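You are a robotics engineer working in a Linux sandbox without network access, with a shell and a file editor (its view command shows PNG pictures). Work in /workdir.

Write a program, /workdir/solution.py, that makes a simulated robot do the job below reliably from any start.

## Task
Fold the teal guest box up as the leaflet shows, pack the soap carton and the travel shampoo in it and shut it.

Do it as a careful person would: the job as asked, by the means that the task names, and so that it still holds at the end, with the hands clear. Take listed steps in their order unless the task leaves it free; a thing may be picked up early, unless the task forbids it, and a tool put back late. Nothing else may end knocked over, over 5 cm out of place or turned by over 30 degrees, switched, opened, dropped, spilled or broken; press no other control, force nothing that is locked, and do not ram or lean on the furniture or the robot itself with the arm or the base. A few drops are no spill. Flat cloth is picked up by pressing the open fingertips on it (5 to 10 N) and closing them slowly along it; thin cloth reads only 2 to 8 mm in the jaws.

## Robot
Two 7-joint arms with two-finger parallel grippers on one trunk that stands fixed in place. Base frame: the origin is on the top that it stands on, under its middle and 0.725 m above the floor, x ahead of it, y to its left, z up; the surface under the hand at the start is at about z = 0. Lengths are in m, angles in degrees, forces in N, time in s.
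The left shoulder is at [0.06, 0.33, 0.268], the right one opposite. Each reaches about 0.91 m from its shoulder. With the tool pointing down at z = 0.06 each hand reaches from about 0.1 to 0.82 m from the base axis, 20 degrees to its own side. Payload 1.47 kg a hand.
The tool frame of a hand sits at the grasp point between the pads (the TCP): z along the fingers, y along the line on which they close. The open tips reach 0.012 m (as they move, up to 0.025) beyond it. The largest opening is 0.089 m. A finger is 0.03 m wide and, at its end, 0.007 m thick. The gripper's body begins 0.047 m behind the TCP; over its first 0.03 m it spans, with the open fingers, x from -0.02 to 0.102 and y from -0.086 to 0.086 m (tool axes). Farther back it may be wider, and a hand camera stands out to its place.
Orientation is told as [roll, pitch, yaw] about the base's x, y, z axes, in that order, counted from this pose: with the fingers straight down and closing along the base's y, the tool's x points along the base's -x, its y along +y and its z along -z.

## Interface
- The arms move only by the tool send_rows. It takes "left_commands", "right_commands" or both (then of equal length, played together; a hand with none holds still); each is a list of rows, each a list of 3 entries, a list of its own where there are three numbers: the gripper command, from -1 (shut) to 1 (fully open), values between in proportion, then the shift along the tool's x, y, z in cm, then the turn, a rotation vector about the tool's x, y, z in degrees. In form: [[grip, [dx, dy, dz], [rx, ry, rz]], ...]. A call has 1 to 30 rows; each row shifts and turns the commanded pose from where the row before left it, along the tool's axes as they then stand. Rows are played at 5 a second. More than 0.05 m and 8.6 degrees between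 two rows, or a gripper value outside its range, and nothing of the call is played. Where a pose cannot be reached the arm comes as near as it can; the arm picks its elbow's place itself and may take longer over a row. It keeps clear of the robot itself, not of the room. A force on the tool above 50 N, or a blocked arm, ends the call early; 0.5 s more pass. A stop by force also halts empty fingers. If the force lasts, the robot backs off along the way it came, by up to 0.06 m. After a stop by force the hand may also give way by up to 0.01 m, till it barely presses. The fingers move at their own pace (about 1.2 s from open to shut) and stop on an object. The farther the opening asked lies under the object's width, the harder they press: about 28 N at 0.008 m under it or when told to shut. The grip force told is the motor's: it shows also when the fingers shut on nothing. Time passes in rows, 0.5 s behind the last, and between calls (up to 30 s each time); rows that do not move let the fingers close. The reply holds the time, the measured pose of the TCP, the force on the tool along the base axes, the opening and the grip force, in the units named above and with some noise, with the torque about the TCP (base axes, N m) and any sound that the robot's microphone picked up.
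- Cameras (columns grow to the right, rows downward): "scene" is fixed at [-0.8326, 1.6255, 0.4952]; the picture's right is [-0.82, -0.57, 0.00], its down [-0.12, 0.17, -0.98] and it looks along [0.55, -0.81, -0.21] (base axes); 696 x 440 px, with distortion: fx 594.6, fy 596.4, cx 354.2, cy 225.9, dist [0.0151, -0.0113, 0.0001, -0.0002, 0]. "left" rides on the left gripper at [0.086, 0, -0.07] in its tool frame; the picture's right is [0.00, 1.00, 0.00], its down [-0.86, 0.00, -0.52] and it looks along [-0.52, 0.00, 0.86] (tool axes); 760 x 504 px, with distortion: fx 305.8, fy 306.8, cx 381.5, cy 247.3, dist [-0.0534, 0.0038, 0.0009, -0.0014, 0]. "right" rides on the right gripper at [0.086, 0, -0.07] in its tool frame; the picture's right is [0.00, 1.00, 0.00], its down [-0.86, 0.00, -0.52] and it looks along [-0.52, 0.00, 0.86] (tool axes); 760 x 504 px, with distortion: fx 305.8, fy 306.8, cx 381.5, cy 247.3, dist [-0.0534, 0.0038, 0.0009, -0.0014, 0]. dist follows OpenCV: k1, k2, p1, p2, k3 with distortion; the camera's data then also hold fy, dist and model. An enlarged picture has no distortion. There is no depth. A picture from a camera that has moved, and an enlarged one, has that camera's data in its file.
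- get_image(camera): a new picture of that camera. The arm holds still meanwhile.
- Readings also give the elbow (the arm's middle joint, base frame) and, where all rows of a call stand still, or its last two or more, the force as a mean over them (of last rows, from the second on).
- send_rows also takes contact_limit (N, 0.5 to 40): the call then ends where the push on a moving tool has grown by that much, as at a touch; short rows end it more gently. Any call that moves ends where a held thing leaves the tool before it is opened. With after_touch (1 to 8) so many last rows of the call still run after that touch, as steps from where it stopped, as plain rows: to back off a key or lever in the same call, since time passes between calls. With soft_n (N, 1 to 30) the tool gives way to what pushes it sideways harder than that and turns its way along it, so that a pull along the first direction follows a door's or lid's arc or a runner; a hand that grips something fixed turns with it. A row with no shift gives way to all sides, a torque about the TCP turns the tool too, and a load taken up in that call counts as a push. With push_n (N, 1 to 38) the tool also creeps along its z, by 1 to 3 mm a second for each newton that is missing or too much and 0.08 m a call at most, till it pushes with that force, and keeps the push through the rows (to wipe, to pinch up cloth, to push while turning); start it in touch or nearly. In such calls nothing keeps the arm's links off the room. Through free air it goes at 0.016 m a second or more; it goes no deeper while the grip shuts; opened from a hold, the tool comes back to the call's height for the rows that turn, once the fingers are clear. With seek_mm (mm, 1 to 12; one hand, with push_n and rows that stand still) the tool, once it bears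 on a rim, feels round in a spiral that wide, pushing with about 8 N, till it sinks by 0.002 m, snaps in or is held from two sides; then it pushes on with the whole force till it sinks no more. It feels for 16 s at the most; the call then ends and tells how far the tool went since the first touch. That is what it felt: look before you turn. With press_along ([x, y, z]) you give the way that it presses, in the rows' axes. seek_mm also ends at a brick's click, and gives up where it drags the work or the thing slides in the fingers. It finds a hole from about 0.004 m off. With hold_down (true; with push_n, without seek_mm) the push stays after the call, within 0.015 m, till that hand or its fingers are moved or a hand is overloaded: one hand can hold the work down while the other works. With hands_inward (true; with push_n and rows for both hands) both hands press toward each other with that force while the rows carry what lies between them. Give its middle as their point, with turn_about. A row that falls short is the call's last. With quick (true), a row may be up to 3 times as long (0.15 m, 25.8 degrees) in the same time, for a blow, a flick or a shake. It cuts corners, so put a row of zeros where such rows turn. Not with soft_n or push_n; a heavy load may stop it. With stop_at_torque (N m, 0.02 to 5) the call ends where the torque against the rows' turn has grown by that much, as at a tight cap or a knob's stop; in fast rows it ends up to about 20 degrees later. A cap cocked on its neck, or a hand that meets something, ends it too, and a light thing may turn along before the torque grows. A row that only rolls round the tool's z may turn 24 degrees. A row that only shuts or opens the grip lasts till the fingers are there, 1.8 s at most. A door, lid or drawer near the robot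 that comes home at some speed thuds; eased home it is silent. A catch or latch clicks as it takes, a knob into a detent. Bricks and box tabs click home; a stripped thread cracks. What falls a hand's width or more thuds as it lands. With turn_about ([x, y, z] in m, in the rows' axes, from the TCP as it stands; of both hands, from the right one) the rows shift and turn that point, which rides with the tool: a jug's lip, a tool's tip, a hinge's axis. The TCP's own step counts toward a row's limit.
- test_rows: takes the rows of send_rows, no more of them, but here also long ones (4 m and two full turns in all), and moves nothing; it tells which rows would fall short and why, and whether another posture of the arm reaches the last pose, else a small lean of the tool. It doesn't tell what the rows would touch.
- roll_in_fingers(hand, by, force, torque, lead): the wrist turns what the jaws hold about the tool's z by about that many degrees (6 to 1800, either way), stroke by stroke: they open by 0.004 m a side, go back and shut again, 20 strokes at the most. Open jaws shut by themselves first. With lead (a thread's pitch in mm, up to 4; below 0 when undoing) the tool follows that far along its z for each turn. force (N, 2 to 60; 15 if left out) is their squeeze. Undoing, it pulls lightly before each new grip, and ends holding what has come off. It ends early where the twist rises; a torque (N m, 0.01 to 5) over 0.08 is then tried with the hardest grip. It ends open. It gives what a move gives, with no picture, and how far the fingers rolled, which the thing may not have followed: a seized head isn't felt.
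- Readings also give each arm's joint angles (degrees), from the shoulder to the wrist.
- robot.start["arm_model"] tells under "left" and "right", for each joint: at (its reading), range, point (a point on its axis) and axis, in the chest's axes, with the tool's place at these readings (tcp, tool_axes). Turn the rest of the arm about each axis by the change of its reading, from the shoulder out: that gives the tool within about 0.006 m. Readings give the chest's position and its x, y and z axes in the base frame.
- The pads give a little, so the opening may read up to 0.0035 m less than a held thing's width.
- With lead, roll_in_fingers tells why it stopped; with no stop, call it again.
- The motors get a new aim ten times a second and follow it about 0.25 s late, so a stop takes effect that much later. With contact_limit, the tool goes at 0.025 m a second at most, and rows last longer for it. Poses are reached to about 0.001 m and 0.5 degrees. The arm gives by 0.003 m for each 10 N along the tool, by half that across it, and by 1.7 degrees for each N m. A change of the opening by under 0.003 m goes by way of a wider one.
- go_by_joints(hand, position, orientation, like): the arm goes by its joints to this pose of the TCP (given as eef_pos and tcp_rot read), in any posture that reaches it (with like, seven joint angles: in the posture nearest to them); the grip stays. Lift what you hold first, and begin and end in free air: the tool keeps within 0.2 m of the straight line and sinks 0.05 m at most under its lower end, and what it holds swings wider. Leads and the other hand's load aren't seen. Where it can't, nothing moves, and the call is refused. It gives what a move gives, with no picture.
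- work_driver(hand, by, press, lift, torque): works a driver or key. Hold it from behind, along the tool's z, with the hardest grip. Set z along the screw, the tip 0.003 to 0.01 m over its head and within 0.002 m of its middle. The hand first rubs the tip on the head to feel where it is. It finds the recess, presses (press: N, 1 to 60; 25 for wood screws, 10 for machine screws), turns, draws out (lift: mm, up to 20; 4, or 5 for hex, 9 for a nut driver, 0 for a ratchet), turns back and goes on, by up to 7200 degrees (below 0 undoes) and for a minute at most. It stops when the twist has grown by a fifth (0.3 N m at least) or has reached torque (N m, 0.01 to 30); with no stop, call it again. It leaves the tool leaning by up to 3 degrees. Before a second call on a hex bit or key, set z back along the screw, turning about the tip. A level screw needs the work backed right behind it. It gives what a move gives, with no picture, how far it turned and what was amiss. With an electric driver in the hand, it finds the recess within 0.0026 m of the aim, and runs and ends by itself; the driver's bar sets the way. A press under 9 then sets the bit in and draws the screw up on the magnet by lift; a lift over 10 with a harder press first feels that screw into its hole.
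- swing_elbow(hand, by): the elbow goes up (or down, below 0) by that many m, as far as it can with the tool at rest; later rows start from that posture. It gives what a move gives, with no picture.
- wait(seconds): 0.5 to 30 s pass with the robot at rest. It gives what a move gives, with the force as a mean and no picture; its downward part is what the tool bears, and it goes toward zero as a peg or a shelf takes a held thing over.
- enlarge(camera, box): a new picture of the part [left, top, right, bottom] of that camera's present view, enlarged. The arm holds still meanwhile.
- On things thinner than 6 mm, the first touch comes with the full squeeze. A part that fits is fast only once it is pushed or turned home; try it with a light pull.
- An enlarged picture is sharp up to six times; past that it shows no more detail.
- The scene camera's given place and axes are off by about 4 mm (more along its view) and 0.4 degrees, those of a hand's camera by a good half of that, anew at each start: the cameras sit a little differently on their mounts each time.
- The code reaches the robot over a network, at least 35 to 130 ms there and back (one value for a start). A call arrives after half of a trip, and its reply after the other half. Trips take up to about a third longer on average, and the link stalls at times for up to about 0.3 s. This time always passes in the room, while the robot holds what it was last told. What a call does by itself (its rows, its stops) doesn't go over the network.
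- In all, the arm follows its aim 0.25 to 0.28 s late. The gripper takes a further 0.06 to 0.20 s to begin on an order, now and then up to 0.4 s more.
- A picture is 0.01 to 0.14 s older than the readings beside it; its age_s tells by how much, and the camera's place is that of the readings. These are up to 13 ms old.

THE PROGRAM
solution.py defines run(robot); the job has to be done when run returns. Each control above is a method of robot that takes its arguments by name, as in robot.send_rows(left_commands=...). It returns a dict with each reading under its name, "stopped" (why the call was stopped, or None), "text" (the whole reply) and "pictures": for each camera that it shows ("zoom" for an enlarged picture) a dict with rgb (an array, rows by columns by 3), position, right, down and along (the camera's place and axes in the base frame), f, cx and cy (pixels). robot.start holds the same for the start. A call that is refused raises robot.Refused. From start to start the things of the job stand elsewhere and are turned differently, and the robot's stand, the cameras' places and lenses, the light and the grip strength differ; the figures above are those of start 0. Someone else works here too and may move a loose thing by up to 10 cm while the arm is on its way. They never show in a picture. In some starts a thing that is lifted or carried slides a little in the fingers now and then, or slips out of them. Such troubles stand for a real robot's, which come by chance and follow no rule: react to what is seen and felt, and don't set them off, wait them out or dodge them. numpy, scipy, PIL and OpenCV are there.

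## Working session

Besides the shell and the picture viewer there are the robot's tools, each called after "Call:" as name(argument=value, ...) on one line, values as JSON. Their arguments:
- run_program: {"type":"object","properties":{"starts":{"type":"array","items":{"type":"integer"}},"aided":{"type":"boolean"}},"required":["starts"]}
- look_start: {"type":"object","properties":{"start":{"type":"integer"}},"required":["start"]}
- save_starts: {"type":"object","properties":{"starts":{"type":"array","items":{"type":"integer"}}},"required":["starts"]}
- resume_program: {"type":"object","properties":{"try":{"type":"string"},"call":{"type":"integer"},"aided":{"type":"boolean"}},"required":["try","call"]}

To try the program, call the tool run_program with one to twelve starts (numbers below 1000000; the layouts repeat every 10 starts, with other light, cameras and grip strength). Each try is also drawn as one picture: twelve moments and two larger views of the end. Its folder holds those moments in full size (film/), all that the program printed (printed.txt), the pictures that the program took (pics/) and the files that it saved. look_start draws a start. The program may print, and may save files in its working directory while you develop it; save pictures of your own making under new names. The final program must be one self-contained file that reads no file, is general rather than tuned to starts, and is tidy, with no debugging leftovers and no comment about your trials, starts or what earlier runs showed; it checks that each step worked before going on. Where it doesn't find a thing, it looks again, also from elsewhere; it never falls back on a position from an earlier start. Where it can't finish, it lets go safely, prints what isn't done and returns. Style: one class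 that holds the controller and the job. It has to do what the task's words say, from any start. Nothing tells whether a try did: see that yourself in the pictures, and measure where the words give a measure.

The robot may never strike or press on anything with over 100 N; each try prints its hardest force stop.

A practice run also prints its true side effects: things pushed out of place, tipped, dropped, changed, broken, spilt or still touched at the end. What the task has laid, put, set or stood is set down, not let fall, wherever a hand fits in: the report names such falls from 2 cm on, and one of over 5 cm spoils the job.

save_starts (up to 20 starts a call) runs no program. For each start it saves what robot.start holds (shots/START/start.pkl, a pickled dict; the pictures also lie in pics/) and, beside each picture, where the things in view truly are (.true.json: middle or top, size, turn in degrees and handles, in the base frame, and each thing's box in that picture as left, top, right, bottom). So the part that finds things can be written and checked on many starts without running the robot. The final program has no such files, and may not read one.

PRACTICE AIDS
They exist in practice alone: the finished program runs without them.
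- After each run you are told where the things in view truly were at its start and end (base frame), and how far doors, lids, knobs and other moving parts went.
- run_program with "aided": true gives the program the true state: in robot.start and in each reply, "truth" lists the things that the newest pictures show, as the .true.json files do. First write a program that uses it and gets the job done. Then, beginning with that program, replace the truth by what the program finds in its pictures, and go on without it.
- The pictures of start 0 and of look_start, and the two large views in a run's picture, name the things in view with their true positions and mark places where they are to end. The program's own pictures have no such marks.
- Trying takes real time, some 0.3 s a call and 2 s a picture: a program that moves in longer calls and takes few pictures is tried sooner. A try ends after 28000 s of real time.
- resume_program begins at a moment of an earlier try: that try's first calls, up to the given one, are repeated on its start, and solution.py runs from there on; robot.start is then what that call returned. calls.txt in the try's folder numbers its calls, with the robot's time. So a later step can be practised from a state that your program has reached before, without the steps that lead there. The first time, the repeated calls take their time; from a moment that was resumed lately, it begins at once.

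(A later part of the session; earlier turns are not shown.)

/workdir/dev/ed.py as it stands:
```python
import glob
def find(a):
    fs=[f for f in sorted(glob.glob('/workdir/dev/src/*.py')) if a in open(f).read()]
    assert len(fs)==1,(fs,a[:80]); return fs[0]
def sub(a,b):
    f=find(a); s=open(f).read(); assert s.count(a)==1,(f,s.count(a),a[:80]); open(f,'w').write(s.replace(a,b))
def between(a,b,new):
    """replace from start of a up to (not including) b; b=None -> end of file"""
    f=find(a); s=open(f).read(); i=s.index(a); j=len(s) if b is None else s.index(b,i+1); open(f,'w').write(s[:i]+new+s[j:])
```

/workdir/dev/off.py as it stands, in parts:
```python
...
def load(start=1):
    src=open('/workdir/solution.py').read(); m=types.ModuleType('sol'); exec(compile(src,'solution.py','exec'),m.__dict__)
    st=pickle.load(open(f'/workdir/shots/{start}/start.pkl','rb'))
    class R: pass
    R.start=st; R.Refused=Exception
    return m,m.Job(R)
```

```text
truly, at the end (base frame, m): teal guest box middle [0.293, -0.06, 0.001], turned 93.0 degrees; soap carton middle [0.29, -0.344, 0.012], turned 90.0 degrees; teal guest box inside top [0.289, -0.06, 0.002], turned 93.0 degrees; travel shampoo middle [0.242, 0.413, 0.011], turned 156.0 degrees; teal guest box right inner wall middle [0.286, 0.092, 0.034], turned to 66.1 degrees (shut 90.0, open 0.0); teal guest box right wall top middle [0.286, 0.091, 0.005], turned to 22.9 degrees (shut 90.0, open 0.0); teal guest box right front ear middle [0.324, 0.034, 0.03], turned to 81.9 degrees (shut 90.0, open 0.0); teal guest box right outer wall middle [0.287, 0.06, 0.002], turned to 2.7 degrees (shut 90.0, open 0.0); teal guest box left front ear middle [0.333, -0.148, 0.03], turned to 85.0 degrees (shut 90.0, open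 0.0); teal guest box left back ear middle [0.24, -0.153, 0.039], turned to 85.0 degrees (shut 90.0, open 0.0); teal guest box right back ear middle [0.23, 0.028, 0.039], turned to 84.7 degrees (shut 90.0, open 0.0); teal guest box left inner wall middle [0.301, -0.213, 0.03], turned to 82.4 degrees (shut 90.0, open 0.0); teal guest box left outer wall middle [0.3, -0.179, 0.001], turned to 0.0 degrees (shut 90.0, open 0.0); teal guest box left wall top middle [0.301, -0.211, 0.001], turned to 6.9 degrees (shut 90.0, open 0.0); teal guest box front wall middle [0.354, -0.056, 0.03], turned to 85.5 degrees (shut 90.0, open 0.0); teal guest box back wall middle [0.215, -0.064, 0.022], turned to 46.8 degrees (shut 90.0, open 0.0)
truly, parts that move: teal guest box left front ear turns from 90 (shut) to 0 (open) degrees: -0 at the start, -72.2 to 168 on the way, 85 at the end; teal guest box right front ear turns from 90 (shut) to 0 (open) degrees: -0 at the start, -72.2 to 168.9 on the way, 81.9 at the end; teal guest box front wall turns from 90 (shut) to 0 (open) degrees: 0 at the start, 0 to 162.8 on the way, 85.5 at the end; teal guest box left wall top turns from 90 (shut) to 0 (open) degrees: -0 at the start, -0 to 21 on the way, 6.9 at the end; teal guest box left outer wall turns from 90 (shut) to 0 (open) degrees: 0 at the start, -0.1 to 0.4 on the way, 0 at the end; teal guest box left inner wall turns from 90 (shut) to 0 (open) degrees: -0 at the start, -0 to 155.8 on the way, 82.4 at the end; teal guest box right wall top turns from 90 (shut) to 0 (open) degrees: -0 at the start, -0 to 56.4 on the way, 22.9 at the end; teal guest box right outer wall turns from 90 (shut) to 0 (open) degrees: -0 at the start, -0.1 to 90.5 on the way, 2.7 at the end
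NO LOCK
[248 401s] set_up_walls l p=[0.285 0.091 0.059] b=[89.3 -0.7 2.0, 0.7, 7.2] w=30.4 j=[ -2   1  40 141  14  55  32] row 6 (left hand): the force on the tool passed its limit at 58 N 
FAILED set up and lock the walls 256 Failed('the box is not where it was')

start 0: the program ran to its end; ended at 588 s after 377 calls; force stops 5, the hardest at 56 N; side effects: guestbox flap is still touched; guestbox right inner is still touched; picture: runs/034_start0/film.png
truly, at the start (base frame, m): teal guest box middle [0.079, 0.174, 0.001], turned -95.0 degrees; soap carton middle [0.087, 0.579, 0.012], turned -83.0 degrees; teal guest box inside top [0.083, 0.173, 0.002], turned -95.0 degrees; travel shampoo middle [0.196, -0.111, 0.011], turned 179.0 degrees; leaflet middle [0.484, 0.3, 0.133], turned -74.0 degrees; teal guest box tuck flap middle [0.335, 0.153, 0.001], turned to -0.0 degrees (shut 90.0, open 0.0); teal guest box right lid wing middle [0.246, 0.056, 0.001], turned to 0.0 degrees (shut 90.0, open 0.0); teal guest box lid middle [0.252, 0.16, 0.001], turned to -0.0 degrees (shut 90.0, open 0.0); teal guest box left lid wing middle [0.262, 0.264, 0.001], turned to 0.0 degrees (shut 90.0, open 0.0); teal guest box right back ear middle [0.155, 0.053, 0.001], turned to 0.0 degrees (shut 90.0, open 0.0); teal guest box back wall middle [0.166, 0.167, 0.001], turned to -0.0 degrees (shut 90.0, open 0.0); teal guest box left back ear middle [0.173, 0.281, 0.001], turned to 0.0 degrees (shut 90.0, open 0.0)
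truly, at the end (base frame, m): teal guest box middle [0.293, -0.035, 0.001], turned 92.0 degrees; soap carton middle [0.087, 0.579, 0.012], turned -83.0 degrees; teal guest box inside top [0.289, -0.035, 0.002], turned 92.0 degrees; travel shampoo middle [0.29, -0.346, 0.011], turned 90.0 degrees; teal guest box right inner wall middle [0.289, 0.115, 0.035], turned to 42.8 degrees (shut 90.0, open 0.0); teal guest box right wall top middle [0.289, 0.115, 0.004], turned to 49.4 degrees (shut 90.0, open 0.0); teal guest box right front ear middle [0.329, 0.056, 0.033], turned to 85.4 degrees (shut 90.0, open 0.0); teal guest box right outer wall middle [0.29, 0.085, 0.002], turned to 1.3 degrees (shut 90.0, open 0.0); teal guest box left front ear middle [0.335, -0.125, 0.033], turned to 84.9 degrees (shut 90.0, open 0.0); teal guest box left back ear middle [0.238, -0.127, 0.039], turned to 85.9 degrees (shut 90.0, open 0.0); teal guest box right back ear middle [0.233, 0.052, 0.039], turned to 89.0 degrees (shut 90.0, open 0.0); teal guest box left inner wall middle [0.297, -0.189, 0.03], turned to 81.8 degrees (shut 90.0, open 0.0); teal guest box left outer wall middle [0.297, -0.155, 0.001], turned to -0.0 degrees (shut 90.0, open 0.0); teal guest box left wall top middle [0.297, -0.186, 0.001], turned to 6.8 degrees (shut 90.0, open 0.0); teal guest box front wall middle [0.357, -0.033, 0.029], turned to 78.2 degrees (shut 90.0, open 0.0); teal guest box back wall middle [0.215, -0.037, 0.023], turned to 48.1 degrees (shut 90.0, open 0.0)
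truly, parts that move: teal guest box tuck flap turns from 90 (shut) to 0 (open) degrees: -0 at the start, -0 to 0.2 on the way, 0.1 at the end; teal guest box right lid wing turns from 90 (shut) to 0 (open) degrees: 0 at the start, 0 to 0.7 on the way, 0.5 at the end; teal guest box lid turns from 90 (shut) to 0 (open) degrees: -0 at the start, -49.7 to 0.2 on the way, -49.3 at the end; teal guest box left lid wing turns from 90 (shut) to 0 (open) degrees: 0 at the start, 0 to 1.1 on the way, 0.7 at the end; teal guest box right back ear turns from 90 (shut) to 0 (open) degrees: 0 at the start, 0 to 171.6 on the way, 89 at the end; teal guest box back wall turns from 90 (shut) to 0 (open) degrees: -0 at the start, -0.1 to 89.8 on the way, 48.1 at the end; teal guest box left back ear turns from 90 (shut) to 0 (open) degrees: 0 at the start, 0 to 164.2 on the way, 85.9 at the end; teal guest box right inner wall turns from 90 (shut) to 0 (open) degrees: 0 at the start, 0 to 155.8 on the way, 42.8 at the end
[37 60s] drag<raise_a_handle<repeat l p=[0.219 0.161 0.002]  0.0, 0.4, 1.4] w=88.7 j=[ 18 -16  39 175  30  20  72] row 3 (left hand): the force on the tool passed its limit at 50 N 
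[60 94s] touch_down<lever<fold_flap r p=[ 0.141 -0.063 -0.   .9, -0.2, 0.5] w=0.0 j=[  9 -20  75 165  45  28 137] row 3 (right hand): the force on the tool passed its limit at 50 N 
[209 337s] hold_down<fold_flap<once r p=[ 0.212 -0.032  0.00 .2, -0.9, 5.6] w=0.0 j=[-15   4  77 157 -11  23 162] row 5 (right hand): the force on the tool passed its limit at 56 N 
[212 346s] fold_flap<once<repeat l p=[0.208 0.103 0.026] b=[ .5, 0.7, 0.2] w=0.0 j=[ 13 -19  46 164  32  37 120] row 17 (right hand): the force on the tool passed its limit at 51 N 
NO LOCK
[370 579s] set_up_walls l p=[0.287 0.114 0.056] b=[92.5 -2.3 .3, 0.8, -0.9] w=30.1 j=[ -7  -1  43 144  14  55  28] row 6 (left hand): the force on the tool passed its limit at 52 N 
FAILED set up and lock the walls 377 Failed('the box is not where it was')

start 1: the program ran to its end; ended at 488 s after 299 calls; force stops 3, the hardest at 58 N; side effects: guestbox flap is still touched; guestbox right inner is still touched; picture: runs/034_start1/film.png
truly, at the start (base frame, m): teal guest box middle [0.199, 0.208, 0.001], turned 73.0 degrees; soap carton middle [0.16, -0.071, 0.012], turned 161.0 degrees; teal guest box inside top [0.195, 0.209, 0.002], turned 73.0 degrees; travel shampoo middle [0.102, 0.669, 0.011], turned 112.0 degrees; teal guest box front wall middle [0.282, 0.182, 0.001], turned to 0.0 degrees (shut 90.0, open 0.0); teal guest box left front ear middle [0.246, 0.074, 0.001], turned to -0.0 degrees (shut 90.0, open 0.0); teal guest box right front ear middle [0.315, 0.292, 0.001], turned to -0.0 degrees (shut 90.0, open 0.0); teal guest box left outer wall middle [0.163, 0.094, 0.001], turned to -0.0 degrees (shut 90.0, open 0.0); teal guest box left wall top middle [0.153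, 0.064, 0.001], turned to 0.0 degrees (shut 90.0, open 0.0); teal guest box left inner wall middle [0.144, 0.034, 0.001], turned to 0.0 degrees (shut 90.0, open 0.0); teal guest box right outer wall middle [0.234, 0.323, 0.001], turned to -0.0 degrees (shut 90.0, open 0.0); teal guest box right wall top middle [0.244, 0.353, 0.001], turned to 0.0 degrees (shut 90.0, open 0.0)
truly, at the end (base frame, m): teal guest box middle [0.294, 0.022, 0.001], turned 96.0 degrees; soap carton middle [0.291, 0.465, 0.012], turned -90.0 degrees; teal guest box inside top [0.29, 0.022, 0.002], turned 96.0 degrees; teal guest box right inner wall middle [0.277, 0.17, 0.035], turned to 27.0 degrees (shut 90.0, open 0.0); teal guest box right wall top middle [0.277, 0.171, 0.004], turned to 65.0 degrees (shut 90.0, open 0.0); teal guest box right front ear middle [0.32, 0.116, 0.032], turned to 85.7 degrees (shut 90.0, open 0.0); teal guest box right outer wall middle [0.281, 0.141, 0.002], turned to 1.1 degrees (shut 90.0, open 0.0); teal guest box left front ear middle [0.34, -0.064, 0.032], turned to 85.7 degrees (shut 90.0, open 0.0); teal guest box left back ear middle [0.245, -0.074, 0.039], turned to 85.7 degrees (shut 90.0, open 0.0); teal guest box right back ear middle [0.224, 0.108, 0.038], turned to 79.5 degrees (shut 90.0, open 0.0); teal guest box left inner wall middle [0.311, -0.13, 0.03], turned to 82.3 degrees (shut 90.0, open 0.0); teal guest box left outer wall middle [0.307, -0.097, 0.001], turned to 0.0 degrees (shut 90.0, open 0.0); teal guest box left wall top middle [0.311, -0.128, 0.001], turned to 8.0 degrees (shut 90.0, open 0.0); teal guest box front wall middle [0.356, 0.029, 0.03], turned to 82.7 degrees (shut 90.0, open 0.0); teal guest box back wall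 middle [0.215, 0.013, 0.022], turned to 44.9 degrees (shut 90.0, open 0.0); teal guest box left lid wing middle [0.148, -0.099, 0.052], turned to 0.5 degrees (shut 90.0, open 0.0)
truly, parts that move: teal guest box front wall turns from 90 (shut) to 0 (open) degrees: 0 at the start, 0 to 157.2 on the way, 82.7 at the end; teal guest box left front ear turns from 90 (shut) to 0 (open) degrees: -0 at the start, -51.3 to 170.1 on the way, 85.7 at the end; teal guest box right front ear turns from 90 (shut) to 0 (open) degrees: -0 at the start, -51.3 to 168.9 on the way, 85.7 at the end; teal guest box left outer wall turns from 90 (shut) to 0 (open) degrees: -0 at the start, -0 to 0.8 on the way, 0 at the end; teal guest box left wall top turns from 90 (shut) to 0 (open) degrees: 0 at the start, -4.2 to 23.1 on the way, 8 at the end; teal guest box left inner wall turns from 90 (shut) to 0 (open) degrees: 0 at the start, 0 to 155.8 on the way, 82.3 at the end; teal guest box right outer wall turns from 90 (shut) to 0 (open) degrees: -0 at the start, -0 to 90.5 on the way, 1.1 at the end; teal guest box right wall top turns from 90 (shut) to 0 (open) degrees: 0 at the start, 0 to 110.8 on the way, 65 at the end
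[131 225s] press_against<lever<fold_flap l p=[0.204 0.175 0. 0.1, 1.2, 0.6] w=0.0 j=[ 29 -19  20 175  23  30 116] row 3 (right hand): the force on the tool passed its limit at 55 N 
[204 345s] fold_flap<once<repeat r p=[ 0.299 -0.2    0.015]  [1.0, 0.5, 0.3] w=0.0 j=[ -7 -17  43 168  26  27 100] row 4 (left hand): the force on the tool passed its limit at 50 N 
NO LOCK
[292 478s] set_up_walls l p=[0.277 0.171 0.053] b=[92.2 -1.2 5.1, 0.6, 0.7] w=30.2 j=[-18 -11  47 151  21  56  20] row 6 (left hand): the force on the tool passed its limit at 58 N 
FAILED set up and lock the walls 299 Failed('the box is not where it was')

start 2: the program ran to its end; ended at 660 s after 400 calls; force stops 1, the hardest at 57 N; side effects: guestbox flap is still touched; picture: runs/034_start2/film.png
truly, at the start (base frame, m): teal guest box middle [0.145, 0.098, 0.001], turned 108.0 degrees; soap carton middle [0.165, -0.169, 0.012], turned -92.0 degrees; teal guest box inside top [0.141, 0.097, 0.002], turned 108.0 degrees; travel shampoo middle [0.163, 0.458, 0.011], turned -7.0 degrees; teal guest box left front ear middle [0.262, 0.016, 0.001], turned to -0.0 degrees (shut 90.0, open 0.0); teal guest box front wall middle [0.227, 0.125, 0.001], turned to 0.0 degrees (shut 90.0, open 0.0); teal guest box left outer wall middle [0.182, -0.016, 0.001], turned to -0.0 degrees (shut 90.0, open 0.0); teal guest box left wall top middle [0.191, -0.046, 0.001], turned to -0.0 degrees (shut 90.0, open 0.0); teal guest box left inner wall middle [0.201, -0.075, 0.001], turned to 0.0 degrees (shut 90.0, open 0.0); teal guest box right front ear middle [0.191, 0.233, 0.001], turned to -0.0 degrees (shut 90.0, open 0.0); teal guest box right outer wall middle [0.107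, 0.212, 0.001], turned to -0.0 degrees (shut 90.0, open 0.0); teal guest box left back ear middle [0.098, -0.037, 0.001], turned to 0.0 degrees (shut 90.0, open 0.0)
truly, at the end (base frame, m): teal guest box middle [0.31, 0.04, 0.001], turned 94.0 degrees; soap carton middle [0.312, 0.008, 0.014], turned 5.0 degrees; teal guest box inside top [0.306, 0.04, 0.002], turned 94.0 degrees; travel shampoo middle [0.307, 0.073, 0.013], turned 4.0 degrees; teal guest box right back ear middle [0.225, 0.125, 0.032], turned to 85.2 degrees (shut 90.0, open 0.0); teal guest box left wall top middle [0.32, -0.095, 0.041], turned to 25.2 degrees (shut 90.0, open 0.0); teal guest box right inner wall middle [0.302, 0.164, 0.044], turned to 63.9 degrees (shut 90.0, open 0.0); teal guest box left inner wall middle [0.318, -0.073, 0.06], turned to 78.2 degrees (shut 90.0, open 0.0); teal guest box right lid wing middle [0.13, 0.132, 0.024], turned to 0.2 degrees (shut 90.0, open 0.0); teal guest box back wall middle [0.224, 0.034, 0.008], turned to 13.4 degrees (shut 90.0, open 0.0); teal guest box lid middle [0.139, 0.028, 0.023], turned to -4.8 degrees (shut 90.0, open 0.0); teal guest box right front ear middle [0.343, 0.132, 0.033], turned to 88.2 degrees (shut 90.0, open 0.0); teal guest box right wall top middle [0.301, 0.185, 0.024], turned to 55.5 degrees (shut 90.0, open 0.0); teal guest box left outer wall middle [0.318, -0.073, 0.02], turned to 40.9 degrees (shut 90.0, open 0.0); teal guest box right outer wall middle [0.302, 0.158, 0.011], turned to 20.4 degrees (shut 90.0, open 0.0); teal guest box left back ear middle [0.238, -0.06, 0.032], turned to 74.7 degrees (shut 90.0, open 0.0)
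truly, parts that move: teal guest box left front ear turns from 90 (shut) to 0 (open) degrees: -0 at the start, -28.5 to 170.3 on the way, 86.5 at the end; teal guest box front wall turns from 90 (shut) to 0 (open) degrees: 0 at the start, 0 to 151.4 on the way, 78.2 at the end; teal guest box left outer wall turns from 90 (shut) to 0 (open) degrees: -0 at the start, -0.1 to 90.5 on the way, 40.9 at the end; teal guest box left wall top turns from 90 (shut) to 0 (open) degrees: -0 at the start, -0 to 53.8 on the way, 25.2 at the end; teal guest box left inner wall turns from 90 (shut) to 0 (open) degrees: 0 at the start, 0 to 155.8 on the way, 78.2 at the end; teal guest box right front ear turns from 90 (shut) to 0 (open) degrees: -0 at the start, -28.5 to 170.9 on the way, 88.2 at the end; teal guest box right outer wall turns from 90 (shut) to 0 (open) degrees: -0 at the start, -0.1 to 90.5 on the way, 20.4 at the end; teal guest box left back ear turns from 90 (shut) to 0 (open) degrees: 0 at the start, 0 to 161.1 on the way, 74.7 at the end
[109 188s] hold_down<fold_flap<once r p=[ 0.21  -0.032  0.00 .1, -1.6, 6.0] w=0.0 j=[-15   3  77 157  -9  23 160] row 5 (right hand): the force on the tool passed its limit at 57 N 
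NO LOCK
NO LOCK
FAILED crease the lid's flaps 400 Failed('the fingers missed the card')

start 3: the program ran to its end; ended at 668 s after 424 calls; force stops 2, the hardest at 62 N; side effects: none; picture: runs/034_start3/film.png
truly, at the start (base frame, m): teal guest box middle [0.128, -0.163, 0.001], turned -92.0 degrees; soap carton middle [0.096, 0.171, 0.012], turned 100.0 degrees; teal guest box inside top [0.132, -0.163, 0.002], turned -92.0 degrees; travel shampoo middle [0.166, -0.51, 0.011], turned -158.0 degrees; leaflet middle [0.517, -0.159, 0.133], turned -93.0 degrees; teal guest box tuck flap middle [0.385, -0.173, 0.001], turned to -0.0 degrees (shut 90.0, open 0.0); teal guest box left lid wing middle [0.307, -0.066, 0.001], turned to 0.0 degrees (shut 90.0, open 0.0); teal guest box lid middle [0.301, -0.17, 0.001], turned to -0.0 degrees (shut 90.0, open 0.0); teal guest box left back ear middle [0.218, -0.052, 0.001], turned to 0.0 degrees (shut 90.0, open 0.0); teal guest box right lid wing middle [0.299, -0.274, 0.001], turned to 0.0 degrees (shut 90.0, open 0.0); teal guest box back wall middle [0.215, -0.167, 0.001], turned to -0.0 degrees (shut 90.0, open 0.0); teal guest box right back ear middle [0.209, -0.281, 0.001], turned to 0.0 degrees (shut 90.0, open 0.0); teal guest box left outer wall middle [0.132, -0.043, 0.001], turned to -0.0 degrees (shut 90.0, open 0.0); teal guest box left wall top middle [0.134, -0.012, 0.001], turned to 0.0 degrees (shut 90.0, open 0.0)
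truly, at the end (base frame, m): teal guest box middle [0.305, -0.04, 0.001], turned 87.0 degrees; soap carton middle [0.306, -0.01, 0.014], turned -2.0 degrees; teal guest box inside top [0.301, -0.04, 0.002], turned 87.0 degrees; travel shampoo middle [0.305, -0.397, 0.011], turned -91.0 degrees; teal guest box left wall top middle [0.298, -0.186, 0.021], turned to 63.2 degrees (shut 90.0, open 0.0); teal guest box left inner wall middle [0.3, -0.158, 0.024], turned to 99.0 degrees (shut 90.0, open 0.0); teal guest box left outer wall middle [0.3, -0.158, 0.01], turned to 17.8 degrees (shut 90.0, open 0.0); teal guest box right wall top middle [0.312, 0.098, 0.039], turned to 26.2 degrees (shut 90.0, open 0.0); teal guest box left front ear middle [0.34, -0.129, 0.033], turned to 92.9 degrees (shut 90.0, open 0.0); teal guest box right inner wall middle [0.311, 0.076, 0.057], turned to 80.4 degrees (shut 90.0, open 0.0); teal guest box left back ear middle [0.238, -0.126, 0.038], turned to 88.6 degrees (shut 90.0, open 0.0); teal guest box right outer wall middle [0.311, 0.074, 0.019], turned to 37.6 degrees (shut 90.0, open 0.0); teal guest box right back ear middle [0.246, 0.058, 0.038], turned to 75.0 degrees (shut 90.0, open 0.0); teal guest box right front ear middle [0.348, 0.048, 0.033], turned to 86.7 degrees (shut 90.0, open 0.0); leaflet middle [0.517, -0.159, 0.133], turned -93.0 degrees; teal guest box right lid wing middle [0.149, 0.072, 0.048], turned to 0.7 degrees (shut 90.0, open 0.0)
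truly, parts that move: teal guest box tuck flap turns from 90 (shut) to 0 (open) degrees: -0 at the start, -1.2 to -0 on the way, -1.2 at the end; teal guest box left lid wing turns from 90 (shut) to 0 (open) degrees: 0 at the start, 0 to 0.4 on the way, 0.3 at the end; teal guest box lid turns from 90 (shut) to 0 (open) degrees: -0 at the start, -49.9 to 0.4 on the way, -30.1 at the end; teal guest box left back ear turns from 90 (shut) to 0 (open) degrees: 0 at the start, 0 to 164.9 on the way, 88.6 at the end; teal guest box right lid wing turns from 90 (shut) to 0 (open) degrees: 0 at the start, 0 to 0.9 on the way, 0.7 at the end; teal guest box back wall turns from 90 (shut) to 0 (open) degrees: -0 at the start, -0.5 to 89.1 on the way, 39.7 at the end; teal guest box right back ear turns from 90 (shut) to 0 (open) degrees: 0 at the start, 0 to 161.4 on the way, 75 at the end; teal guest box left outer wall turns from 90 (shut) to 0 (open) degrees: -0 at the start, -0.2 to 90.5 on the way, 17.8 at the end
Trying again: the right arm finds no way.
[87 151s] hold_down<fold_flap<once r p=[ 0.14  -0.033  0.002 .5, 0.2, -0.1] w=0.2 j=[  4 -11  77 161  27  24 145] row 3 (right hand): the force on the tool passed its limit at 50 N 
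[213 358s] hold_down<fold_flap<once l p=[0.211 0.038 0.002]  -1.9, 2.0, 6.7] w=0.0 j=[-20   1  82 158  -3  23 155] row 3 (left hand): the force on the tool passed its limit at 62 N 
NO LOCK
NO LOCK
Trying again: the right arm did not get where it was sent.
Trying again: the shampoo is not where it was.
Trying again: the right arm did not get where it was sent.
Trying again: the shampoo is not where it was.
Trying again: the right arm did not get where it was sent.
FAILED pack the soap and the shampoo 424 GiveUp('the shampoo could not be packed')

start 4: the program ran to its end; ended at 44 s after 25 calls; force stops 0; side effects: none; picture: runs/034_start4/film.png
truly, at the start (base frame, m): teal guest box middle [0.18, 0.03, 0.001], turned 27.0 degrees; soap carton middle [0.208, 0.438, 0.012], turned -126.0 degrees; teal guest box inside top [0.178, 0.033, 0.002], turned 27.0 degrees; teal guest box right front ear middle [0.32, 0.004, 0.001], turned to -0.0 degrees (shut 90.0, open 0.0); teal guest box right inner wall middle [0.342, 0.111, 0.001], turned to 0.0 degrees (shut 90.0, open 0.0); teal guest box right wall top middle [0.315, 0.098, 0.001], turned to 0.0 degrees (shut 90.0, open 0.0); teal guest box right outer wall middle [0.287, 0.084, 0.001], turned to -0.0 degrees (shut 90.0, open 0.0); teal guest box front wall middle [0.219, -0.048, 0.001], turned to 0.0 degrees (shut 90.0, open 0.0); teal guest box right back ear middle [0.243, 0.158, 0.001], turned to 0.0 degrees (shut 90.0, open 0.0); leaflet middle [0.454, 0.299, 0.133], turned -80.0 degrees; teal guest box left front ear middle [0.116, -0.098, 0.001], turned to -0.0 degrees (shut 90.0, open 0.0); teal guest box back wall middle [0.14, 0.108, 0.001], turned to -0.0 degrees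 (shut 90.0, open 0.0)
truly, at the end (base frame, m): teal guest box middle [0.18, 0.03, 0.001], turned 27.0 degrees; soap carton middle [0.208, 0.438, 0.012], turned -126.0 degrees; teal guest box inside top [0.178, 0.033, 0.002], turned 27.0 degrees; travel shampoo middle [0.084, -0.207, 0.011], turned 169.0 degrees; teal guest box left front ear middle [0.116, -0.098, 0.001], turned to -0.0 degrees (shut 90.0, open 0.0); teal guest box left wall top middle [0.045, -0.038, 0.001], turned to 0.0 degrees (shut 90.0, open 0.0); teal guest box left inner wall middle [0.017, -0.052, 0.001], turned to 0.0 degrees (shut 90.0, open 0.0); teal guest box left outer wall middle [0.073, -0.024, 0.001], turned to -0.0 degrees (shut 90.0, open 0.0); teal guest box front wall middle [0.219, -0.048, 0.001], turned to 0.0 degrees (shut 90.0, open 0.0); teal guest box left back ear middle [0.039, 0.055, 0.001], turned to 0.0 degrees (shut 90.0, open 0.0); teal guest box right front ear middle [0.32, 0.004, 0.001], turned to -0.0 degrees (shut 90.0, open 0.0); teal guest box back wall middle [0.14, 0.108, 0.001], turned to -0.0 degrees (shut 90.0, open 0.0); teal guest box right outer wall middle [0.287, 0.084, 0.001], turned to -0.0 degrees (shut 90.0, open 0.0); teal guest box left lid wing middle [0.008, 0.14, 0.001], turned to 0.0 degrees (shut 90.0, open 0.0); teal guest box right wall top middle [0.315, 0.098, 0.001], turned to 0.0 degrees (shut 90.0, open 0.0); teal guest box lid middle [0.102, 0.185, 0.001], turned to -0.0 degrees (shut 90.0, open 0.0)
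truly, parts that move: teal guest box right front ear turns from 90 (shut) to 0 (open) degrees: -0 at the start, -0 to -0 on the way, -0 at the end; teal guest box right inner wall turns from 90 (shut) to 0 (open) degrees: 0 at the start, 0 to 0 on the way, 0 at the end; teal guest box right wall top turns from 90 (shut) to 0 (open) degrees: 0 at the start, 0 to 0 on the way, 0 at the end; teal guest box right outer wall turns from 90 (shut) to 0 (open) degrees: -0 at the start, -0 to -0 on the way, -0 at the end; teal guest box front wall turns from 90 (shut) to 0 (open) degrees: 0 at the start, 0 to 0 on the way, 0 at the end; teal guest box right back ear turns from 90 (shut) to 0 (open) degrees: 0 at the start, 0 to 0 on the way, 0 at the end; teal guest box left front ear turns from 90 (shut) to 0 (open) degrees: -0 at the start, -0 to -0 on the way, -0 at the end; teal guest box back wall turns from 90 (shut) to 0 (open) degrees: -0 at the start, -0 to -0 on the way, -0 at the end
Trying again: the right arm finds no way.
Trying again: the right arm finds no way.
[24 43s] travel<pick<repeat l p=[ 0.093 -0.163  0.109] b=[-1 h, approached as far as the arm can: row 29 (row 29: the arm would meet the other arm; short by 0.022 m and 6.0 degrees)
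Trying again: the left arm did not get where it was sent.
FAILED clear the work place 25 GiveUp('the shampoo could not be put aside')

start 6: the program ran to its end; ended at 460 s after 282 calls; force stops 1, the hardest at 71 N; side effects: guestbox flap is still touched; guestbox left inner is still touched; picture: runs/034_start6/film.png
truly, at the start (base frame, m): teal guest box middle [0.191, -0.068, 0.001], turned 137.0 degrees; soap carton middle [0.174, 0.212, 0.012], turned 38.0 degrees; teal guest box inside top [0.188, -0.071, 0.002], turned 137.0 degrees; travel shampoo middle [0.064, -0.527, 0.011], turned 125.0 degrees; leaflet middle [0.515, -0.14, 0.133], turned -94.0 degrees; teal guest box left front ear middle [0.333, -0.082, 0.001], turned to -0.0 degrees (shut 90.0, open 0.0); teal guest box front wall middle [0.25, -0.004, 0.001], turned to 0.0 degrees (shut 90.0, open 0.0); teal guest box left inner wall middle [0.325, -0.192, 0.001], turned to 0.0 degrees (shut 90.0, open 0.0); teal guest box left wall top middle [0.302, -0.171, 0.001], turned to 0.0 degrees (shut 90.0, open 0.0); teal guest box left outer wall middle [0.279, -0.15, 0.001], turned to -0.0 degrees (shut 90.0, open 0.0); teal guest box left back ear middle [0.216, -0.209, 0.001], turned to 0.0 degrees (shut 90.0, open 0.0)
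truly, at the end (base frame, m): teal guest box middle [0.296, 0.028, 0.001], turned 88.0 degrees; soap carton middle [0.289, 0.345, 0.012], turned -90.0 degrees; teal guest box inside top [0.292, 0.028, 0.002], turned 88.0 degrees; travel shampoo middle [0.064, -0.527, 0.011], turned 125.0 degrees; teal guest box left inner wall middle [0.291, -0.121, 0.038], turned to 17.9 degrees (shut 90.0, open 0.0); teal guest box left wall top middle [0.291, -0.122, 0.007], turned to 70.8 degrees (shut 90.0, open 0.0); teal guest box left front ear middle [0.33, -0.065, 0.032], turned to 83.8 degrees (shut 90.0, open 0.0); teal guest box left outer wall middle [0.292, -0.092, 0.003], turned to 3.4 degrees (shut 90.0, open 0.0); teal guest box right front ear middle [0.336, 0.116, 0.032], turned to 86.2 degrees (shut 90.0, open 0.0); teal guest box right back ear middle [0.24, 0.121, 0.039], turned to 84.4 degrees (shut 90.0, open 0.0); teal guest box left back ear middle [0.233, -0.06, 0.039], turned to 85.9 degrees (shut 90.0, open 0.0); teal guest box right inner wall middle [0.302, 0.181, 0.03], turned to 82.5 degrees (shut 90.0, open 0.0); teal guest box right outer wall middle [0.301, 0.148, 0.001], turned to -0.0 degrees (shut 90.0, open 0.0); teal guest box right wall top middle [0.302, 0.179, 0.001], turned to 7.6 degrees (shut 90.0, open 0.0); teal guest box front wall middle [0.359, 0.025, 0.029], turned to 81.9 degrees (shut 90.0, open 0.0); teal guest box back wall middle [0.217, 0.031, 0.022], turned to 44.9 degrees (shut 90.0, open 0.0)
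truly, parts that move: teal guest box left front ear turns from 90 (shut) to 0 (open) degrees: -0 at the start, -57.8 to 169.6 on the way, 83.8 at the end; teal guest box front wall turns from 90 (shut) to 0 (open) degrees: 0 at the start, 0 to 159.1 on the way, 81.9 at the end; teal guest box left inner wall turns from 90 (shut) to 0 (open) degrees: 0 at the start, -5.9 to 155.8 on the way, 17.9 at the end; teal guest box left wall top turns from 90 (shut) to 0 (open) degrees: 0 at the start, 0 to 119.5 on the way, 70.8 at the end; teal guest box left outer wall turns from 90 (shut) to 0 (open) degrees: -0 at the start, -0.1 to 90.5 on the way, 3.4 at the end; teal guest box left back ear turns from 90 (shut) to 0 (open) degrees: 0 at the start, 0 to 163.3 on the way, 85.9 at the end; teal guest box right front ear turns from 90 (shut) to 0 (open) degrees: -0 at the start, -57.8 to 168.7 on the way, 86.2 at the end; teal guest box right outer wall turns from 90 (shut) to 0 (open) degrees: -0 at the start, -0.1 to 0.6 on the way, -0 at the end
NO LOCK
[274 449s] set_up_walls r p=[ 0.291 -0.121  0.057] b=[-90.5  6, -0.9, 2.3] w=33.2 j=[ 15  -1  20 144  14  55  28] row 6 (right hand): the force on the tool passed its limit at 71 N 
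FAILED set up and lock the walls 282 Failed('the box is not where it was')

start 9: the program ran to its end; ended at 441 s after 280 calls; force stops 1, the hardest at 57 N; side effects: guestbox flap is still touched; guestbox right inner is still touched; picture: runs/034_start9/film.png
truly, at the start (base frame, m): teal guest box middle [0.213, 0.253, 0.001], turned 62.0 degrees; soap carton middle [0.031, -0.117, 0.012], turned -87.0 degrees; teal guest box inside top [0.21, 0.255, 0.002], turned 62.0 degrees; travel shampoo middle [0.007, 0.611, 0.011], turned 127.0 degrees; teal guest box front wall middle [0.29, 0.212, 0.001], turned to 0.0 degrees (shut 90.0, open 0.0); teal guest box left front ear middle [0.235, 0.112, 0.001], turned to -0.0 degrees (shut 90.0, open 0.0); teal guest box right front ear middle [0.343, 0.313, 0.001], turned to -0.0 degrees (shut 90.0, open 0.0); teal guest box left outer wall middle [0.157, 0.148, 0.001], turned to -0.0 degrees (shut 90.0, open 0.0); teal guest box right lid wing middle [0.107, 0.428, 0.001], turned to 0.0 degrees (shut 90.0, open 0.0); teal guest box left wall top middle [0.142, 0.12, 0.001], turned to 0.0 degrees (shut 90.0, open 0.0); teal guest box right outer wall middle [0.27, 0.359, 0.001], turned to -0.0 degrees (shut 90.0, open 0.0); teal guest box right back ear middle [0.191, 0.395, 0.001], turned to 0.0 degrees (shut 90.0, open 0.0); teal guest box left inner wall middle [0.127, 0.093, 0.001], turned to 0.0 degrees (shut 90.0, open 0.0); teal guest box right inner wall middle [0.299, 0.414, 0.001], turned to 0.0 degrees (shut 90.0, open 0.0); teal guest box right wall top middle [0.285, 0.387, 0.001], turned to 0.0 degrees (shut 90.0, open 0.0); teal guest box back wall middle [0.136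, 0.295, 0.001], turned to -0.0 degrees (shut 90.0, open 0.0)
truly, at the end (base frame, m): teal guest box middle [0.295, 0.0, 0.001], turned 90.0 degrees; soap carton middle [0.032, -0.147, 0.012], turned -103.0 degrees; teal guest box inside top [0.291, 0.0, 0.002], turned 90.0 degrees; travel shampoo middle [0.007, 0.611, 0.011], turned 127.0 degrees; teal guest box right inner wall middle [0.295, 0.133, 0.039], turned to 79.9 degrees (shut 90.0, open 0.0); teal guest box right front ear middle [0.333, 0.095, 0.032], turned to 77.1 degrees (shut 90.0, open 0.0); teal guest box right wall top middle [0.295, 0.15, 0.015], turned to 37.0 degrees (shut 90.0, open 0.0); teal guest box right outer wall middle [0.295, 0.12, 0.007], turned to 11.7 degrees (shut 90.0, open 0.0); teal guest box right back ear middle [0.235, 0.091, 0.039], turned to 85.9 degrees (shut 90.0, open 0.0); teal guest box left inner wall middle [0.295, -0.154, 0.03], turned to 82.7 degrees (shut 90.0, open 0.0); teal guest box left front ear middle [0.332, -0.089, 0.032], turned to 86.9 degrees (shut 90.0, open 0.0); teal guest box left back ear middle [0.235, -0.091, 0.039], turned to 83.5 degrees (shut 90.0, open 0.0); teal guest box left outer wall middle [0.295, -0.12, 0.001], turned to 0.0 degrees (shut 90.0, open 0.0); teal guest box left wall top middle [0.295, -0.151, 0.001], turned to 6.5 degrees (shut 90.0, open 0.0); teal guest box front wall middle [0.358, 0.0, 0.029], turned to 81.2 degrees (shut 90.0, open 0.0); teal guest box back wall middle [0.216, 0.001, 0.021], turned to 44.3 degrees (shut 90.0, open 0.0)
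truly, parts that move: teal guest box front wall turns from 90 (shut) to 0 (open) degrees: 0 at the start, 0 to 154.1 on the way, 81.2 at the end; teal guest box left front ear turns from 90 (shut) to 0 (open) degrees: -0 at the start, -39.4 to 171.1 on the way, 86.9 at the end; teal guest box right front ear turns from 90 (shut) to 0 (open) degrees: -0 at the start, -39.4 to 168.7 on the way, 77.1 at the end; teal guest box left outer wall turns from 90 (shut) to 0 (open) degrees: -0 at the start, -0 to 4.1 on the way, 0 at the end; teal guest box right lid wing turns from 90 (shut) to 0 (open) degrees: 0 at the start, 0 to 0.4 on the way, 0.3 at the end; teal guest box left wall top turns from 90 (shut) to 0 (open) degrees: 0 at the start, 0 to 21.1 on the way, 6.5 at the end; teal guest box right outer wall turns from 90 (shut) to 0 (open) degrees: -0 at the start, -0 to 90.5 on the way, 11.7 at the end; teal guest box right back ear turns from 90 (shut) to 0 (open) degrees: 0 at the start, 0 to 164.4 on the way, 85.9 at the end
NO LOCK
[272 430s] set_up_walls l p=[0.296 0.118 0.059] b=[91.  -3.5 1.3, 2.8, 6.3] w=30.9 j=[ -2   0  37 142  13  56  28] row 6 (left hand): the force on the tool passed its limit at 57 N 
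FAILED set up and lock the walls 280 Failed('the box is not where it was')
```

```bash
cd /workdir; for r in 034_start27 034_start1/; do n=$(grep -n 'roll_side' runs/$r/log.txt | head -1 | sed 's/.*\[\([0-9]*\) [0-9]*s\].*/\1/'); echo $r $n; L=runs/$r/log.txt; awk -v a=$((n-2)) -v b=$((n+24)) '{s=$0; sub(/^ *[\[<]/,"",s); n=s+0; if(n>=a&&n<=b)print}' $L | sed 's/p=\[[^]]*\] //; s/ j=\[[^]]*\]//; s/^\[\([0-9]*\) [0-9]*s\]/\1/; s/  */ /g; s/<set_up_walls//; s/L[A-Z]*=[-0-9]* //g' | cut -c1-170; done
```

```text
034_start27 212
210 set_gap<let_go<lift_side l b=[139.5 -2.9 48. ] e=[-0.6 -0. 0. ]/0 F=[-0.1, -0.2, -0.9] w=35.0 
211 let_go<lift_side l b=[121.3 -2.8 105.4] e=[-0.3 0.3 0.3]/0 F=[0.2, 1.2, -0.6] w=35.0 
212 travel<roll_side l b=[128.8 -0.3 96.5] e=[ 0.3 -0.2 0. ]/0 F=[-0.8, 0.4, 0.3] w=88.5 
213 roll_side l b=[117.7 0.7 14.3] e=[-0.7 0.7 -0.2]/0 F=[0.1, 0.4, 0.0] w=88.5 
214 roll_side l b=[53.1 0.2 69. ] e=[-0.2 -0.1 -0.1]/0 F=[1.3, 0.5, 0.3] w=88.5 
215 roll_side l b=[73.9 -0.2 68. ] e=[ 0.2 0.2 -0.5]/0 F=[-0.4, 1.1, -0.6] w=46.5 
 <216> outer up: box=[0.293, -0.001, 0.001] yaw=90.0 tilt=0 RBE=89 RFE=89 RIW=84 ROW=86 RWT=8
217 roll_side l b=[72.4 -0.5 56.1] e=[0.5 0.1 0.2]/0 F=[0.3, 0.7, -0.1] w=43.4 
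 <218> closing: box=[0.294, -0.001, 0.001] yaw=90.0 tilt=0 BW=89 RBE=89 RFE=89 RIW=88 ROW=86 RWT=8
219 roll_side l b=[73.7 -0.7 42.7] e=[ 0.7 0.2 -0.3]/0 F=[0.6, -0.4, 0.1] w=42.0 
 <220> closing: box=[0.294, -0.002, 0.001] yaw=90.0 tilt=0 BW=89 RBE=89 RFE=89 RIW=112 ROW=86 RWT=10
221 roll_side l b=[80.2 0.1 32. ] e=[-0.1 0.2 -0. ]/0 F=[0.1, -2.1, 0.2] w=25.4 
 <222> closing: box=[0.294, -0.001, 0.001] yaw=90.0 tilt=0 BW=89 RBE=90 RFE=89 RIW=134 ROW=89 RWT=12
223 roll_side l b=[84.3 -0.8 29.5] e=[ 0.8 -1.7 1.5]/1 F=[-0.9, -2.9, 0.4] w=13.9 row 3 (left hand): the held thing left the tool
224 roll_side l b=[88.9 1. 27.8] e=[-1. 0.6 -0.2]/1 F=[-0.3, 0.8, 0.3] w=6.2 
 <225> shut: box=[0.293, 0.0, 0.001] yaw=91.0 tilt=0 BW=89 RBE=90 RFE=90 RIW=127 ROW=90 RWT=52
226 set_gap<locked<lock_trials l b=[88.3 0.3 28.7] e=[-0.3 0. 0.7]/0 F=[0.2, 0.4, 1.5] w=22.4 
 <227> opened: box=[0.293, 0.0, 0.001] yaw=91.0 tilt=0 BW=89 RBE=90 RFE=90 RIW=126 ROW=90 RWT=36
228 lock_trials<roll_side l b=[88.2 0.7 34.3] e=[-0.7 -0.1 0.3]/0 F=[-1.5, -1.1, -0.7] w=22.4 
229 set_gap<lock_trials<roll_side l b=[89. 0. 33.7] e=[-0. 0.8 -0.3]/0 F=[-0.4, 0.1, -0.7] w=6.0 
230 lock_trials<roll_side l b=[88.6 -1. 31.4] e=[1. 0.3 5.4]/0 F=[-2.6, 5.0, 15.4] w=6.0 
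 <231> pulled light: box=[0.292, 0.0, 0.001] yaw=91.0 tilt=0 BW=89 RBE=90 RFE=90 RIW=125 ROW=90 RWT=54
232 set_gap<locked<lock_trials l b=[88.4 0.2 26.5] e=[-0.2 0.2 0.5]/0 F=[0.1, -0.2, -0.3] w=21.5 
 <233> opened: box=[0.292, 0.001, 0.001] yaw=91.0 tilt=0 BW=89 RBE=90 RFE=90 RIW=124 ROW=90 RWT=40
234 lock_trials<roll_side l b=[88.2 0.4 8.5] e=[-0.4 -0. 0.5]/0 F=[-1.1, -1.0, -0.4] w=21.5 
235 set_gap<lock_trials<roll_side l b=[89.2 0.2 8. ] e=[-0.2 0.9 0. ]/0 F=[-0.3, 0.9, -0.9] w=6.4 
 <236> low pinch: box=[0.292, 0.001, 0.001] yaw=91.0 tilt=0 BW=89 RBE=90 RFE=90 RIW=126 ROW=90 RWT=53
034_start1/ 257
255 set_gap<let_go<lift_side l b=[141.7 -2. 47.9] e=[ 0.9 0.3 -0.1]/0 F=[0.3, 0.6, 0.0] w=34.8 
256 let_go<lift_side l b=[122.2 -0.2 105. ] e=[-0.7 -0.8 -0.1]/0 F=[0.2, 0.5, -0.2] w=34.8 
257 travel<roll_side l b=[123.5 -0.3 105. ] e=[-0.8 0.5 -0.1]/0 F=[-0.3, -0.9, 0.9] w=88.9 
258 by_joints<travel<roll_side l b=[129.1 0.5 96.6] e=[-0.5 0.1 0.1]/0 F=[0.2, 0.0, 0.6] w=88.9 
259 roll_side l b=[117.7 -1.5 14.3] e=[ 1.4 0.8 -0.2]/0 F=[0.4, -0.1, -1.2] w=88.9 
260 roll_side l b=[52.7 -0. 69.4] e=[ 0.1 -0.4 0.3]/0 F=[-0.2, 1.2, -0.3] w=88.9 
261 roll_side l b=[74.7 0.3 68.4] e=[-0.4 1. -0.1]/0 F=[-0.5, 1.6, 1.0] w=45.7 
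 <262> outer up: box=[0.291, 0.075, 0.001] yaw=93.0 tilt=0 RBE=89 RFE=89 RIW=84 ROW=86 RWT=9
263 roll_side l b=[72.3 0.3 56.7] e=[-0.3 -0. 0.8]/0 F=[0.5, 0.5, -1.7] w=43.3 
 <264> closing: box=[0.291, 0.075, 0.001] yaw=92.0 tilt=0 BW=89 RBE=89 RFE=89 RIW=87 ROW=86 RWT=9
265 roll_side l b=[71.5 -1.6 45.9] e=[ 1.7 -1.9 2.9]/1 F=[0.0, -2.0, 7.1] w=40.9 
 <266> closing: box=[0.292, 0.076, 0.001] yaw=92.0 tilt=0 BW=89 RBE=90 RFE=102 RIW=112 ROW=89 RWT=4
267 roll_side l b=[79.5 -0.9 32.7] e=[ 0.9 -0.4 0.7]/0 F=[-0.4, 0.1, -0.1] w=25.4 row 4 (left hand): the held thing left the tool
268 roll_side l b=[88.8 0.4 28.2] e=[-0.4 0.5 0.2]/1 F=[-0.5, -0.7, 1.6] w=6.2 
 <269> shut: box=[0.289, 0.077, 0.001] yaw=94.0 tilt=0 BW=89 RBE=90 RFE=90 RIW=127 ROW=90 RWT=52
270 set_gap<locked<lock_trials l b=[88.5 0.1 27.6] e=[-0.1 0.3 -0.4]/0 F=[-0.3, 0.7, 0.4] w=22.5 
 <271> opened: box=[0.288, 0.077, 0.001] yaw=94.0 tilt=0 BW=89 RBE=90 RFE=90 RIW=128 ROW=90 RWT=36
272 lock_trials<roll_side l b=[87.9 0.1 33.7] e=[-0.1 -0.3 -0.3]/0 F=[0.1, -1.2, 0.0] w=22.5 
273 set_gap<lock_trials<roll_side l b=[88.8 -0.7 33.7] e=[ 0.7 0.6 -0.3]/0 F=[1.1, -0.6, -0.4] w=6.8 
274 lock_trials<roll_side l b=[88.4 -1.3 29.7] e=[1.3 0.2 3.7]/0 F=[-0.5, 4.0, 13.1] w=6.8 
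 <275> pulled light: box=[0.288, 0.077, 0.001] yaw=94.0 tilt=0 BW=89 RBE=90 RFE=90 RIW=125 ROW=90 RWT=55
276 set_gap<locked<lock_trials l b=[88.6 0.6 26.9] e=[-0.6 0.3 0.9]/0 F=[-1.1, -1.4, -0.2] w=22.1 
 <277> opened: box=[0.287, 0.078, 0.001] yaw=95.0 tilt=0 BW=89 RBE=90 RFE=90 RIW=124 ROW=90 RWT=40
278 lock_trials<roll_side l b=[90. -0. 8.4] e=[-0.1 1.7 0.4]/0 F=[0.0, -0.9, 0.3] w=22.1 
279 set_gap<lock_trials<roll_side l b=[89.2 -0.3 8. ] e=[0.2 1. 0. ]/0 F=[0.4, -1.6, 0.8] w=6.4 
 <280> low pinch: box=[0.287, 0.078, 0.001] yaw=95.0 tilt=0 BW=89 RBE=90 RFE=90 RIW=126 ROW=90 RWT=53
281 set_gap<locked<lock_trials l b=[89.3 -0. 8.2] e=[-0.1 1.1 0.2]/0 F=[0.0, -0.9, 0.5] w=22.0 
```

```bash
cd /workdir; for r in 034_start27 034_start1/ 034_start6 034_start2/; do grep -B1 'pulled hard' runs/$r/log.txt | sed 's/p=\[[^]]*\] //; s/ j=\[[^]]*\]//; s/  */ /g; s/L[FB]E=[-0-9]* //g' | cut -c1-150; done; for r in 7 17 27 0 1 2 3 6 9; do echo $r $(grep -m1 'outer up' runs/034_start$r/log.txt | cut -d' ' -f12-) '|' $(grep ' closing' runs/034_start$r/log.txt | sed -n 2p | grep -o '[RL][FB]E=[0-9]*' ); done; python3 -c "
import json,glob
for s in (0,3,4,6,8):
    for f in glob.glob(f'shots/{s}/pics/*.true.json'):
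        d=json.load(open(f))
        L=[t for t in d.get('things',d) if t['name']=='leaflet']
        if L: print(s,L[0]); break
"
```

```text
[241 393s] lock_trials<roll_side<set_up_walls l b=[89.1 -1.3 30.5] e=[1.2 0.8 8.5]/0 F=[-6.3, 8.3, 25.7] w=6.6 
 <242> pulled hard: box=[0.29, 0.001, 0.001] yaw=92.0 tilt=0 BW=89 LIW=83 LWT=7 RBE=90 RFE=90 RIW=125 ROW=90 RWT=55
[285 470s] lock_trials<roll_side<set_up_walls l b=[89.1 -1.7 31. ] e=[1.6 0.9 9. ]/1 F=[-7.0, 6.5, 29.3] w=6.6 
 <286> pulled hard: box=[0.286, 0.077, 0.001] yaw=95.0 tilt=0 BW=89 LIW=83 LWT=8 RBE=90 RFE=90 RIW=126 ROW=90 RWT=54
[267 441s] lock_trials<roll_side<set_up_walls r b=[-88.9 -2.1 30.6] e=[ 2.1 -0.6 8.6]/1 F=[-5.0, -9.9, 25.9] w=6.6 
 <268> pulled hard: box=[0.291, -0.027, 0.001] yaw=89.0 tilt=0 BW=89 LIW=126 LOW=90 LWT=54 RBE=89 RFE=87 RIW=83 RWT=8
[291 491s] lock_trials<roll_side<set_up_walls l b=[88.4 -1.2 30.8] e=[1.2 0.1 8.8]/1 F=[-6.9, 9.5, 24.3] w=6.3 
 <292> pulled hard: box=[0.289, 0.024, 0.001] yaw=90.0 tilt=0 BW=88 LIW=83 LWT=8 RBE=90 RFE=90 RIW=125 ROW=90 RWT=55
--
[339 560s] lock_trials<roll_side<set_up_walls r b=[-85.5 -2.2 28.1] e=[2.2 2.7 6.1]/1 F=[-7.4, -9.0, 26.8] w=6.3 
 <340> pulled hard: box=[0.294, 0.028, 0.002] yaw=91.0 tilt=0 BW=89 FW=82 LIW=126 LOW=90 LWT=54 RBE=91 RFE=91 RIW=94 ROW=14 RWT=72
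7 BW=88 LBE=90 LFE=88 LIW=83 LWT=8 RBE=89 RFE=89 RIW=84 ROW=86 RWT=6 | LBE=91 LFE=88 RBE=89 RFE=89
17 BW=87 LBE=90 LFE=88 LIW=83 LWT=6 RBE=89 RFE=89 RIW=84 ROW=86 RWT=7 | LBE=91 LFE=88 RBE=91 RFE=101
27 LBE=90 LFE=86 LIW=83 LWT=7 RBE=89 RFE=89 RIW=84 ROW=86 RWT=8 | LBE=91 LFE=86 RBE=89 RFE=89
0 BW=89 LBE=91 LFE=86 LIW=83 LWT=7 RBE=90 RFE=89 RIW=84 ROW=87 RWT=8 | LBE=91 LFE=86 RBE=90 RFE=89
1 LBE=92 LFE=86 LIW=83 LWT=8 RBE=89 RFE=89 RIW=84 ROW=86 RWT=9 | LBE=92 LFE=86 RBE=90 RFE=102
2 BW=88 LBE=91 LFE=87 LIW=83 LWT=8 RBE=89 RFE=89 RIW=84 ROW=87 RWT=8 | LBE=91 LFE=87 RBE=89 RFE=89
3 BW=88 LBE=89 LFE=89 LIW=84 LOW=87 LWT=7 RBE=91 RFE=87 RIW=83 RWT=6 | LBE=90 LFE=94 RBE=92 RFE=87
6 BW=89 LBE=89 LFE=89 LIW=84 LOW=88 LWT=8 RBE=90 RFE=87 RIW=83 RWT=8 | LBE=89 LFE=89 RBE=91 RFE=87
9 LBE=92 LFE=87 LIW=83 LWT=7 RBE=89 RFE=89 RIW=81 ROW=88 RWT=8 | LBE=92 LFE=87 RBE=89 RFE=89
0 {'name': 'leaflet', 'centre': [0.484, 0.3, 0.133], 'size': [0.42, 0.193, 0.265], 'yaw': -74.0, 'tilt': 0, 'foot_top_z': [0.0, 0.265], 'box': [186, 176, 304, 278]}
3 {'name': 'leaflet', 'centre': [0.517, -0.159, 0.133], 'size': [0.42, 0.193, 0.265], 'yaw': -93.0, 'tilt': 0, 'foot_top_z': [0.0, 0.265], 'box': [174, -3, 381, 164]}
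4 {'name': 'leaflet', 'centre': [0.454, 0.299, 0.133], 'size': [0.42, 0.193, 0.265], 'yaw': -80.0, 'tilt': 0, 'foot_top_z': [0.0, 0.265], 'box': [375, 30, 530, 219]}
6 {'name': 'leaflet', 'centre': [0.515, -0.14, 0.133], 'size': [0.42, 0.193, 0.265], 'yaw': -94.0, 'tilt': 0, 'foot_top_z': [0.0, 0.265], 'box': [120, 1, 291, 242]}
8 {'name': 'leaflet', 'centre': [0.514, -0.021, 0.133], 'size': [0.42, 0.193, 0.265], 'yaw': -83.0, 'tilt': 0, 'foot_top_z': [0.0, 0.265], 'box': [26, -1, 300, 259]}
```

```bash
cd /workdir; cat > dev/sheet.py <<'EOF'
"""sheet.py RUN out.png n1 n2 ... : hand-camera looks side by side"""
import sys,cv2,numpy as np,pickle
run=sys.argv[1]; ims=[]
for n in sys.argv[3:]:
    r,n=(n.split(':') if ':' in n else (run,n))
    im=cv2.imread(f'/workdir/runs/{r}/looks/{int(n):03d}.png'); d=pickle.load(open(f'/workdir/runs/{r}/looks/{int(n):03d}.pkl','rb'))
    cv2.putText(im,f"{r[4:]} {n} {d['tag']} {d['hand']}",(5,20),0,0.6,(0,0,255),2); ims.append(im)
c=2 if len(ims)<=4 else 3
while len(ims)%c: ims.append(0*ims[0])
s=np.vstack([np.hstack(ims[i:i+c]) for i in range(0,len(ims),c)])
if s.shape[1]>1600: s=cv2.resize(s,None,fx=1600/s.shape[1],fy=1600/s.shape[1],interpolation=cv2.INTER_AREA)
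cv2.imwrite(sys.argv[2],s)
EOF
python3 dev/sheet.py 034_start27 /tmp/a.png 216 222 225 227
```

```text
(no output)
```

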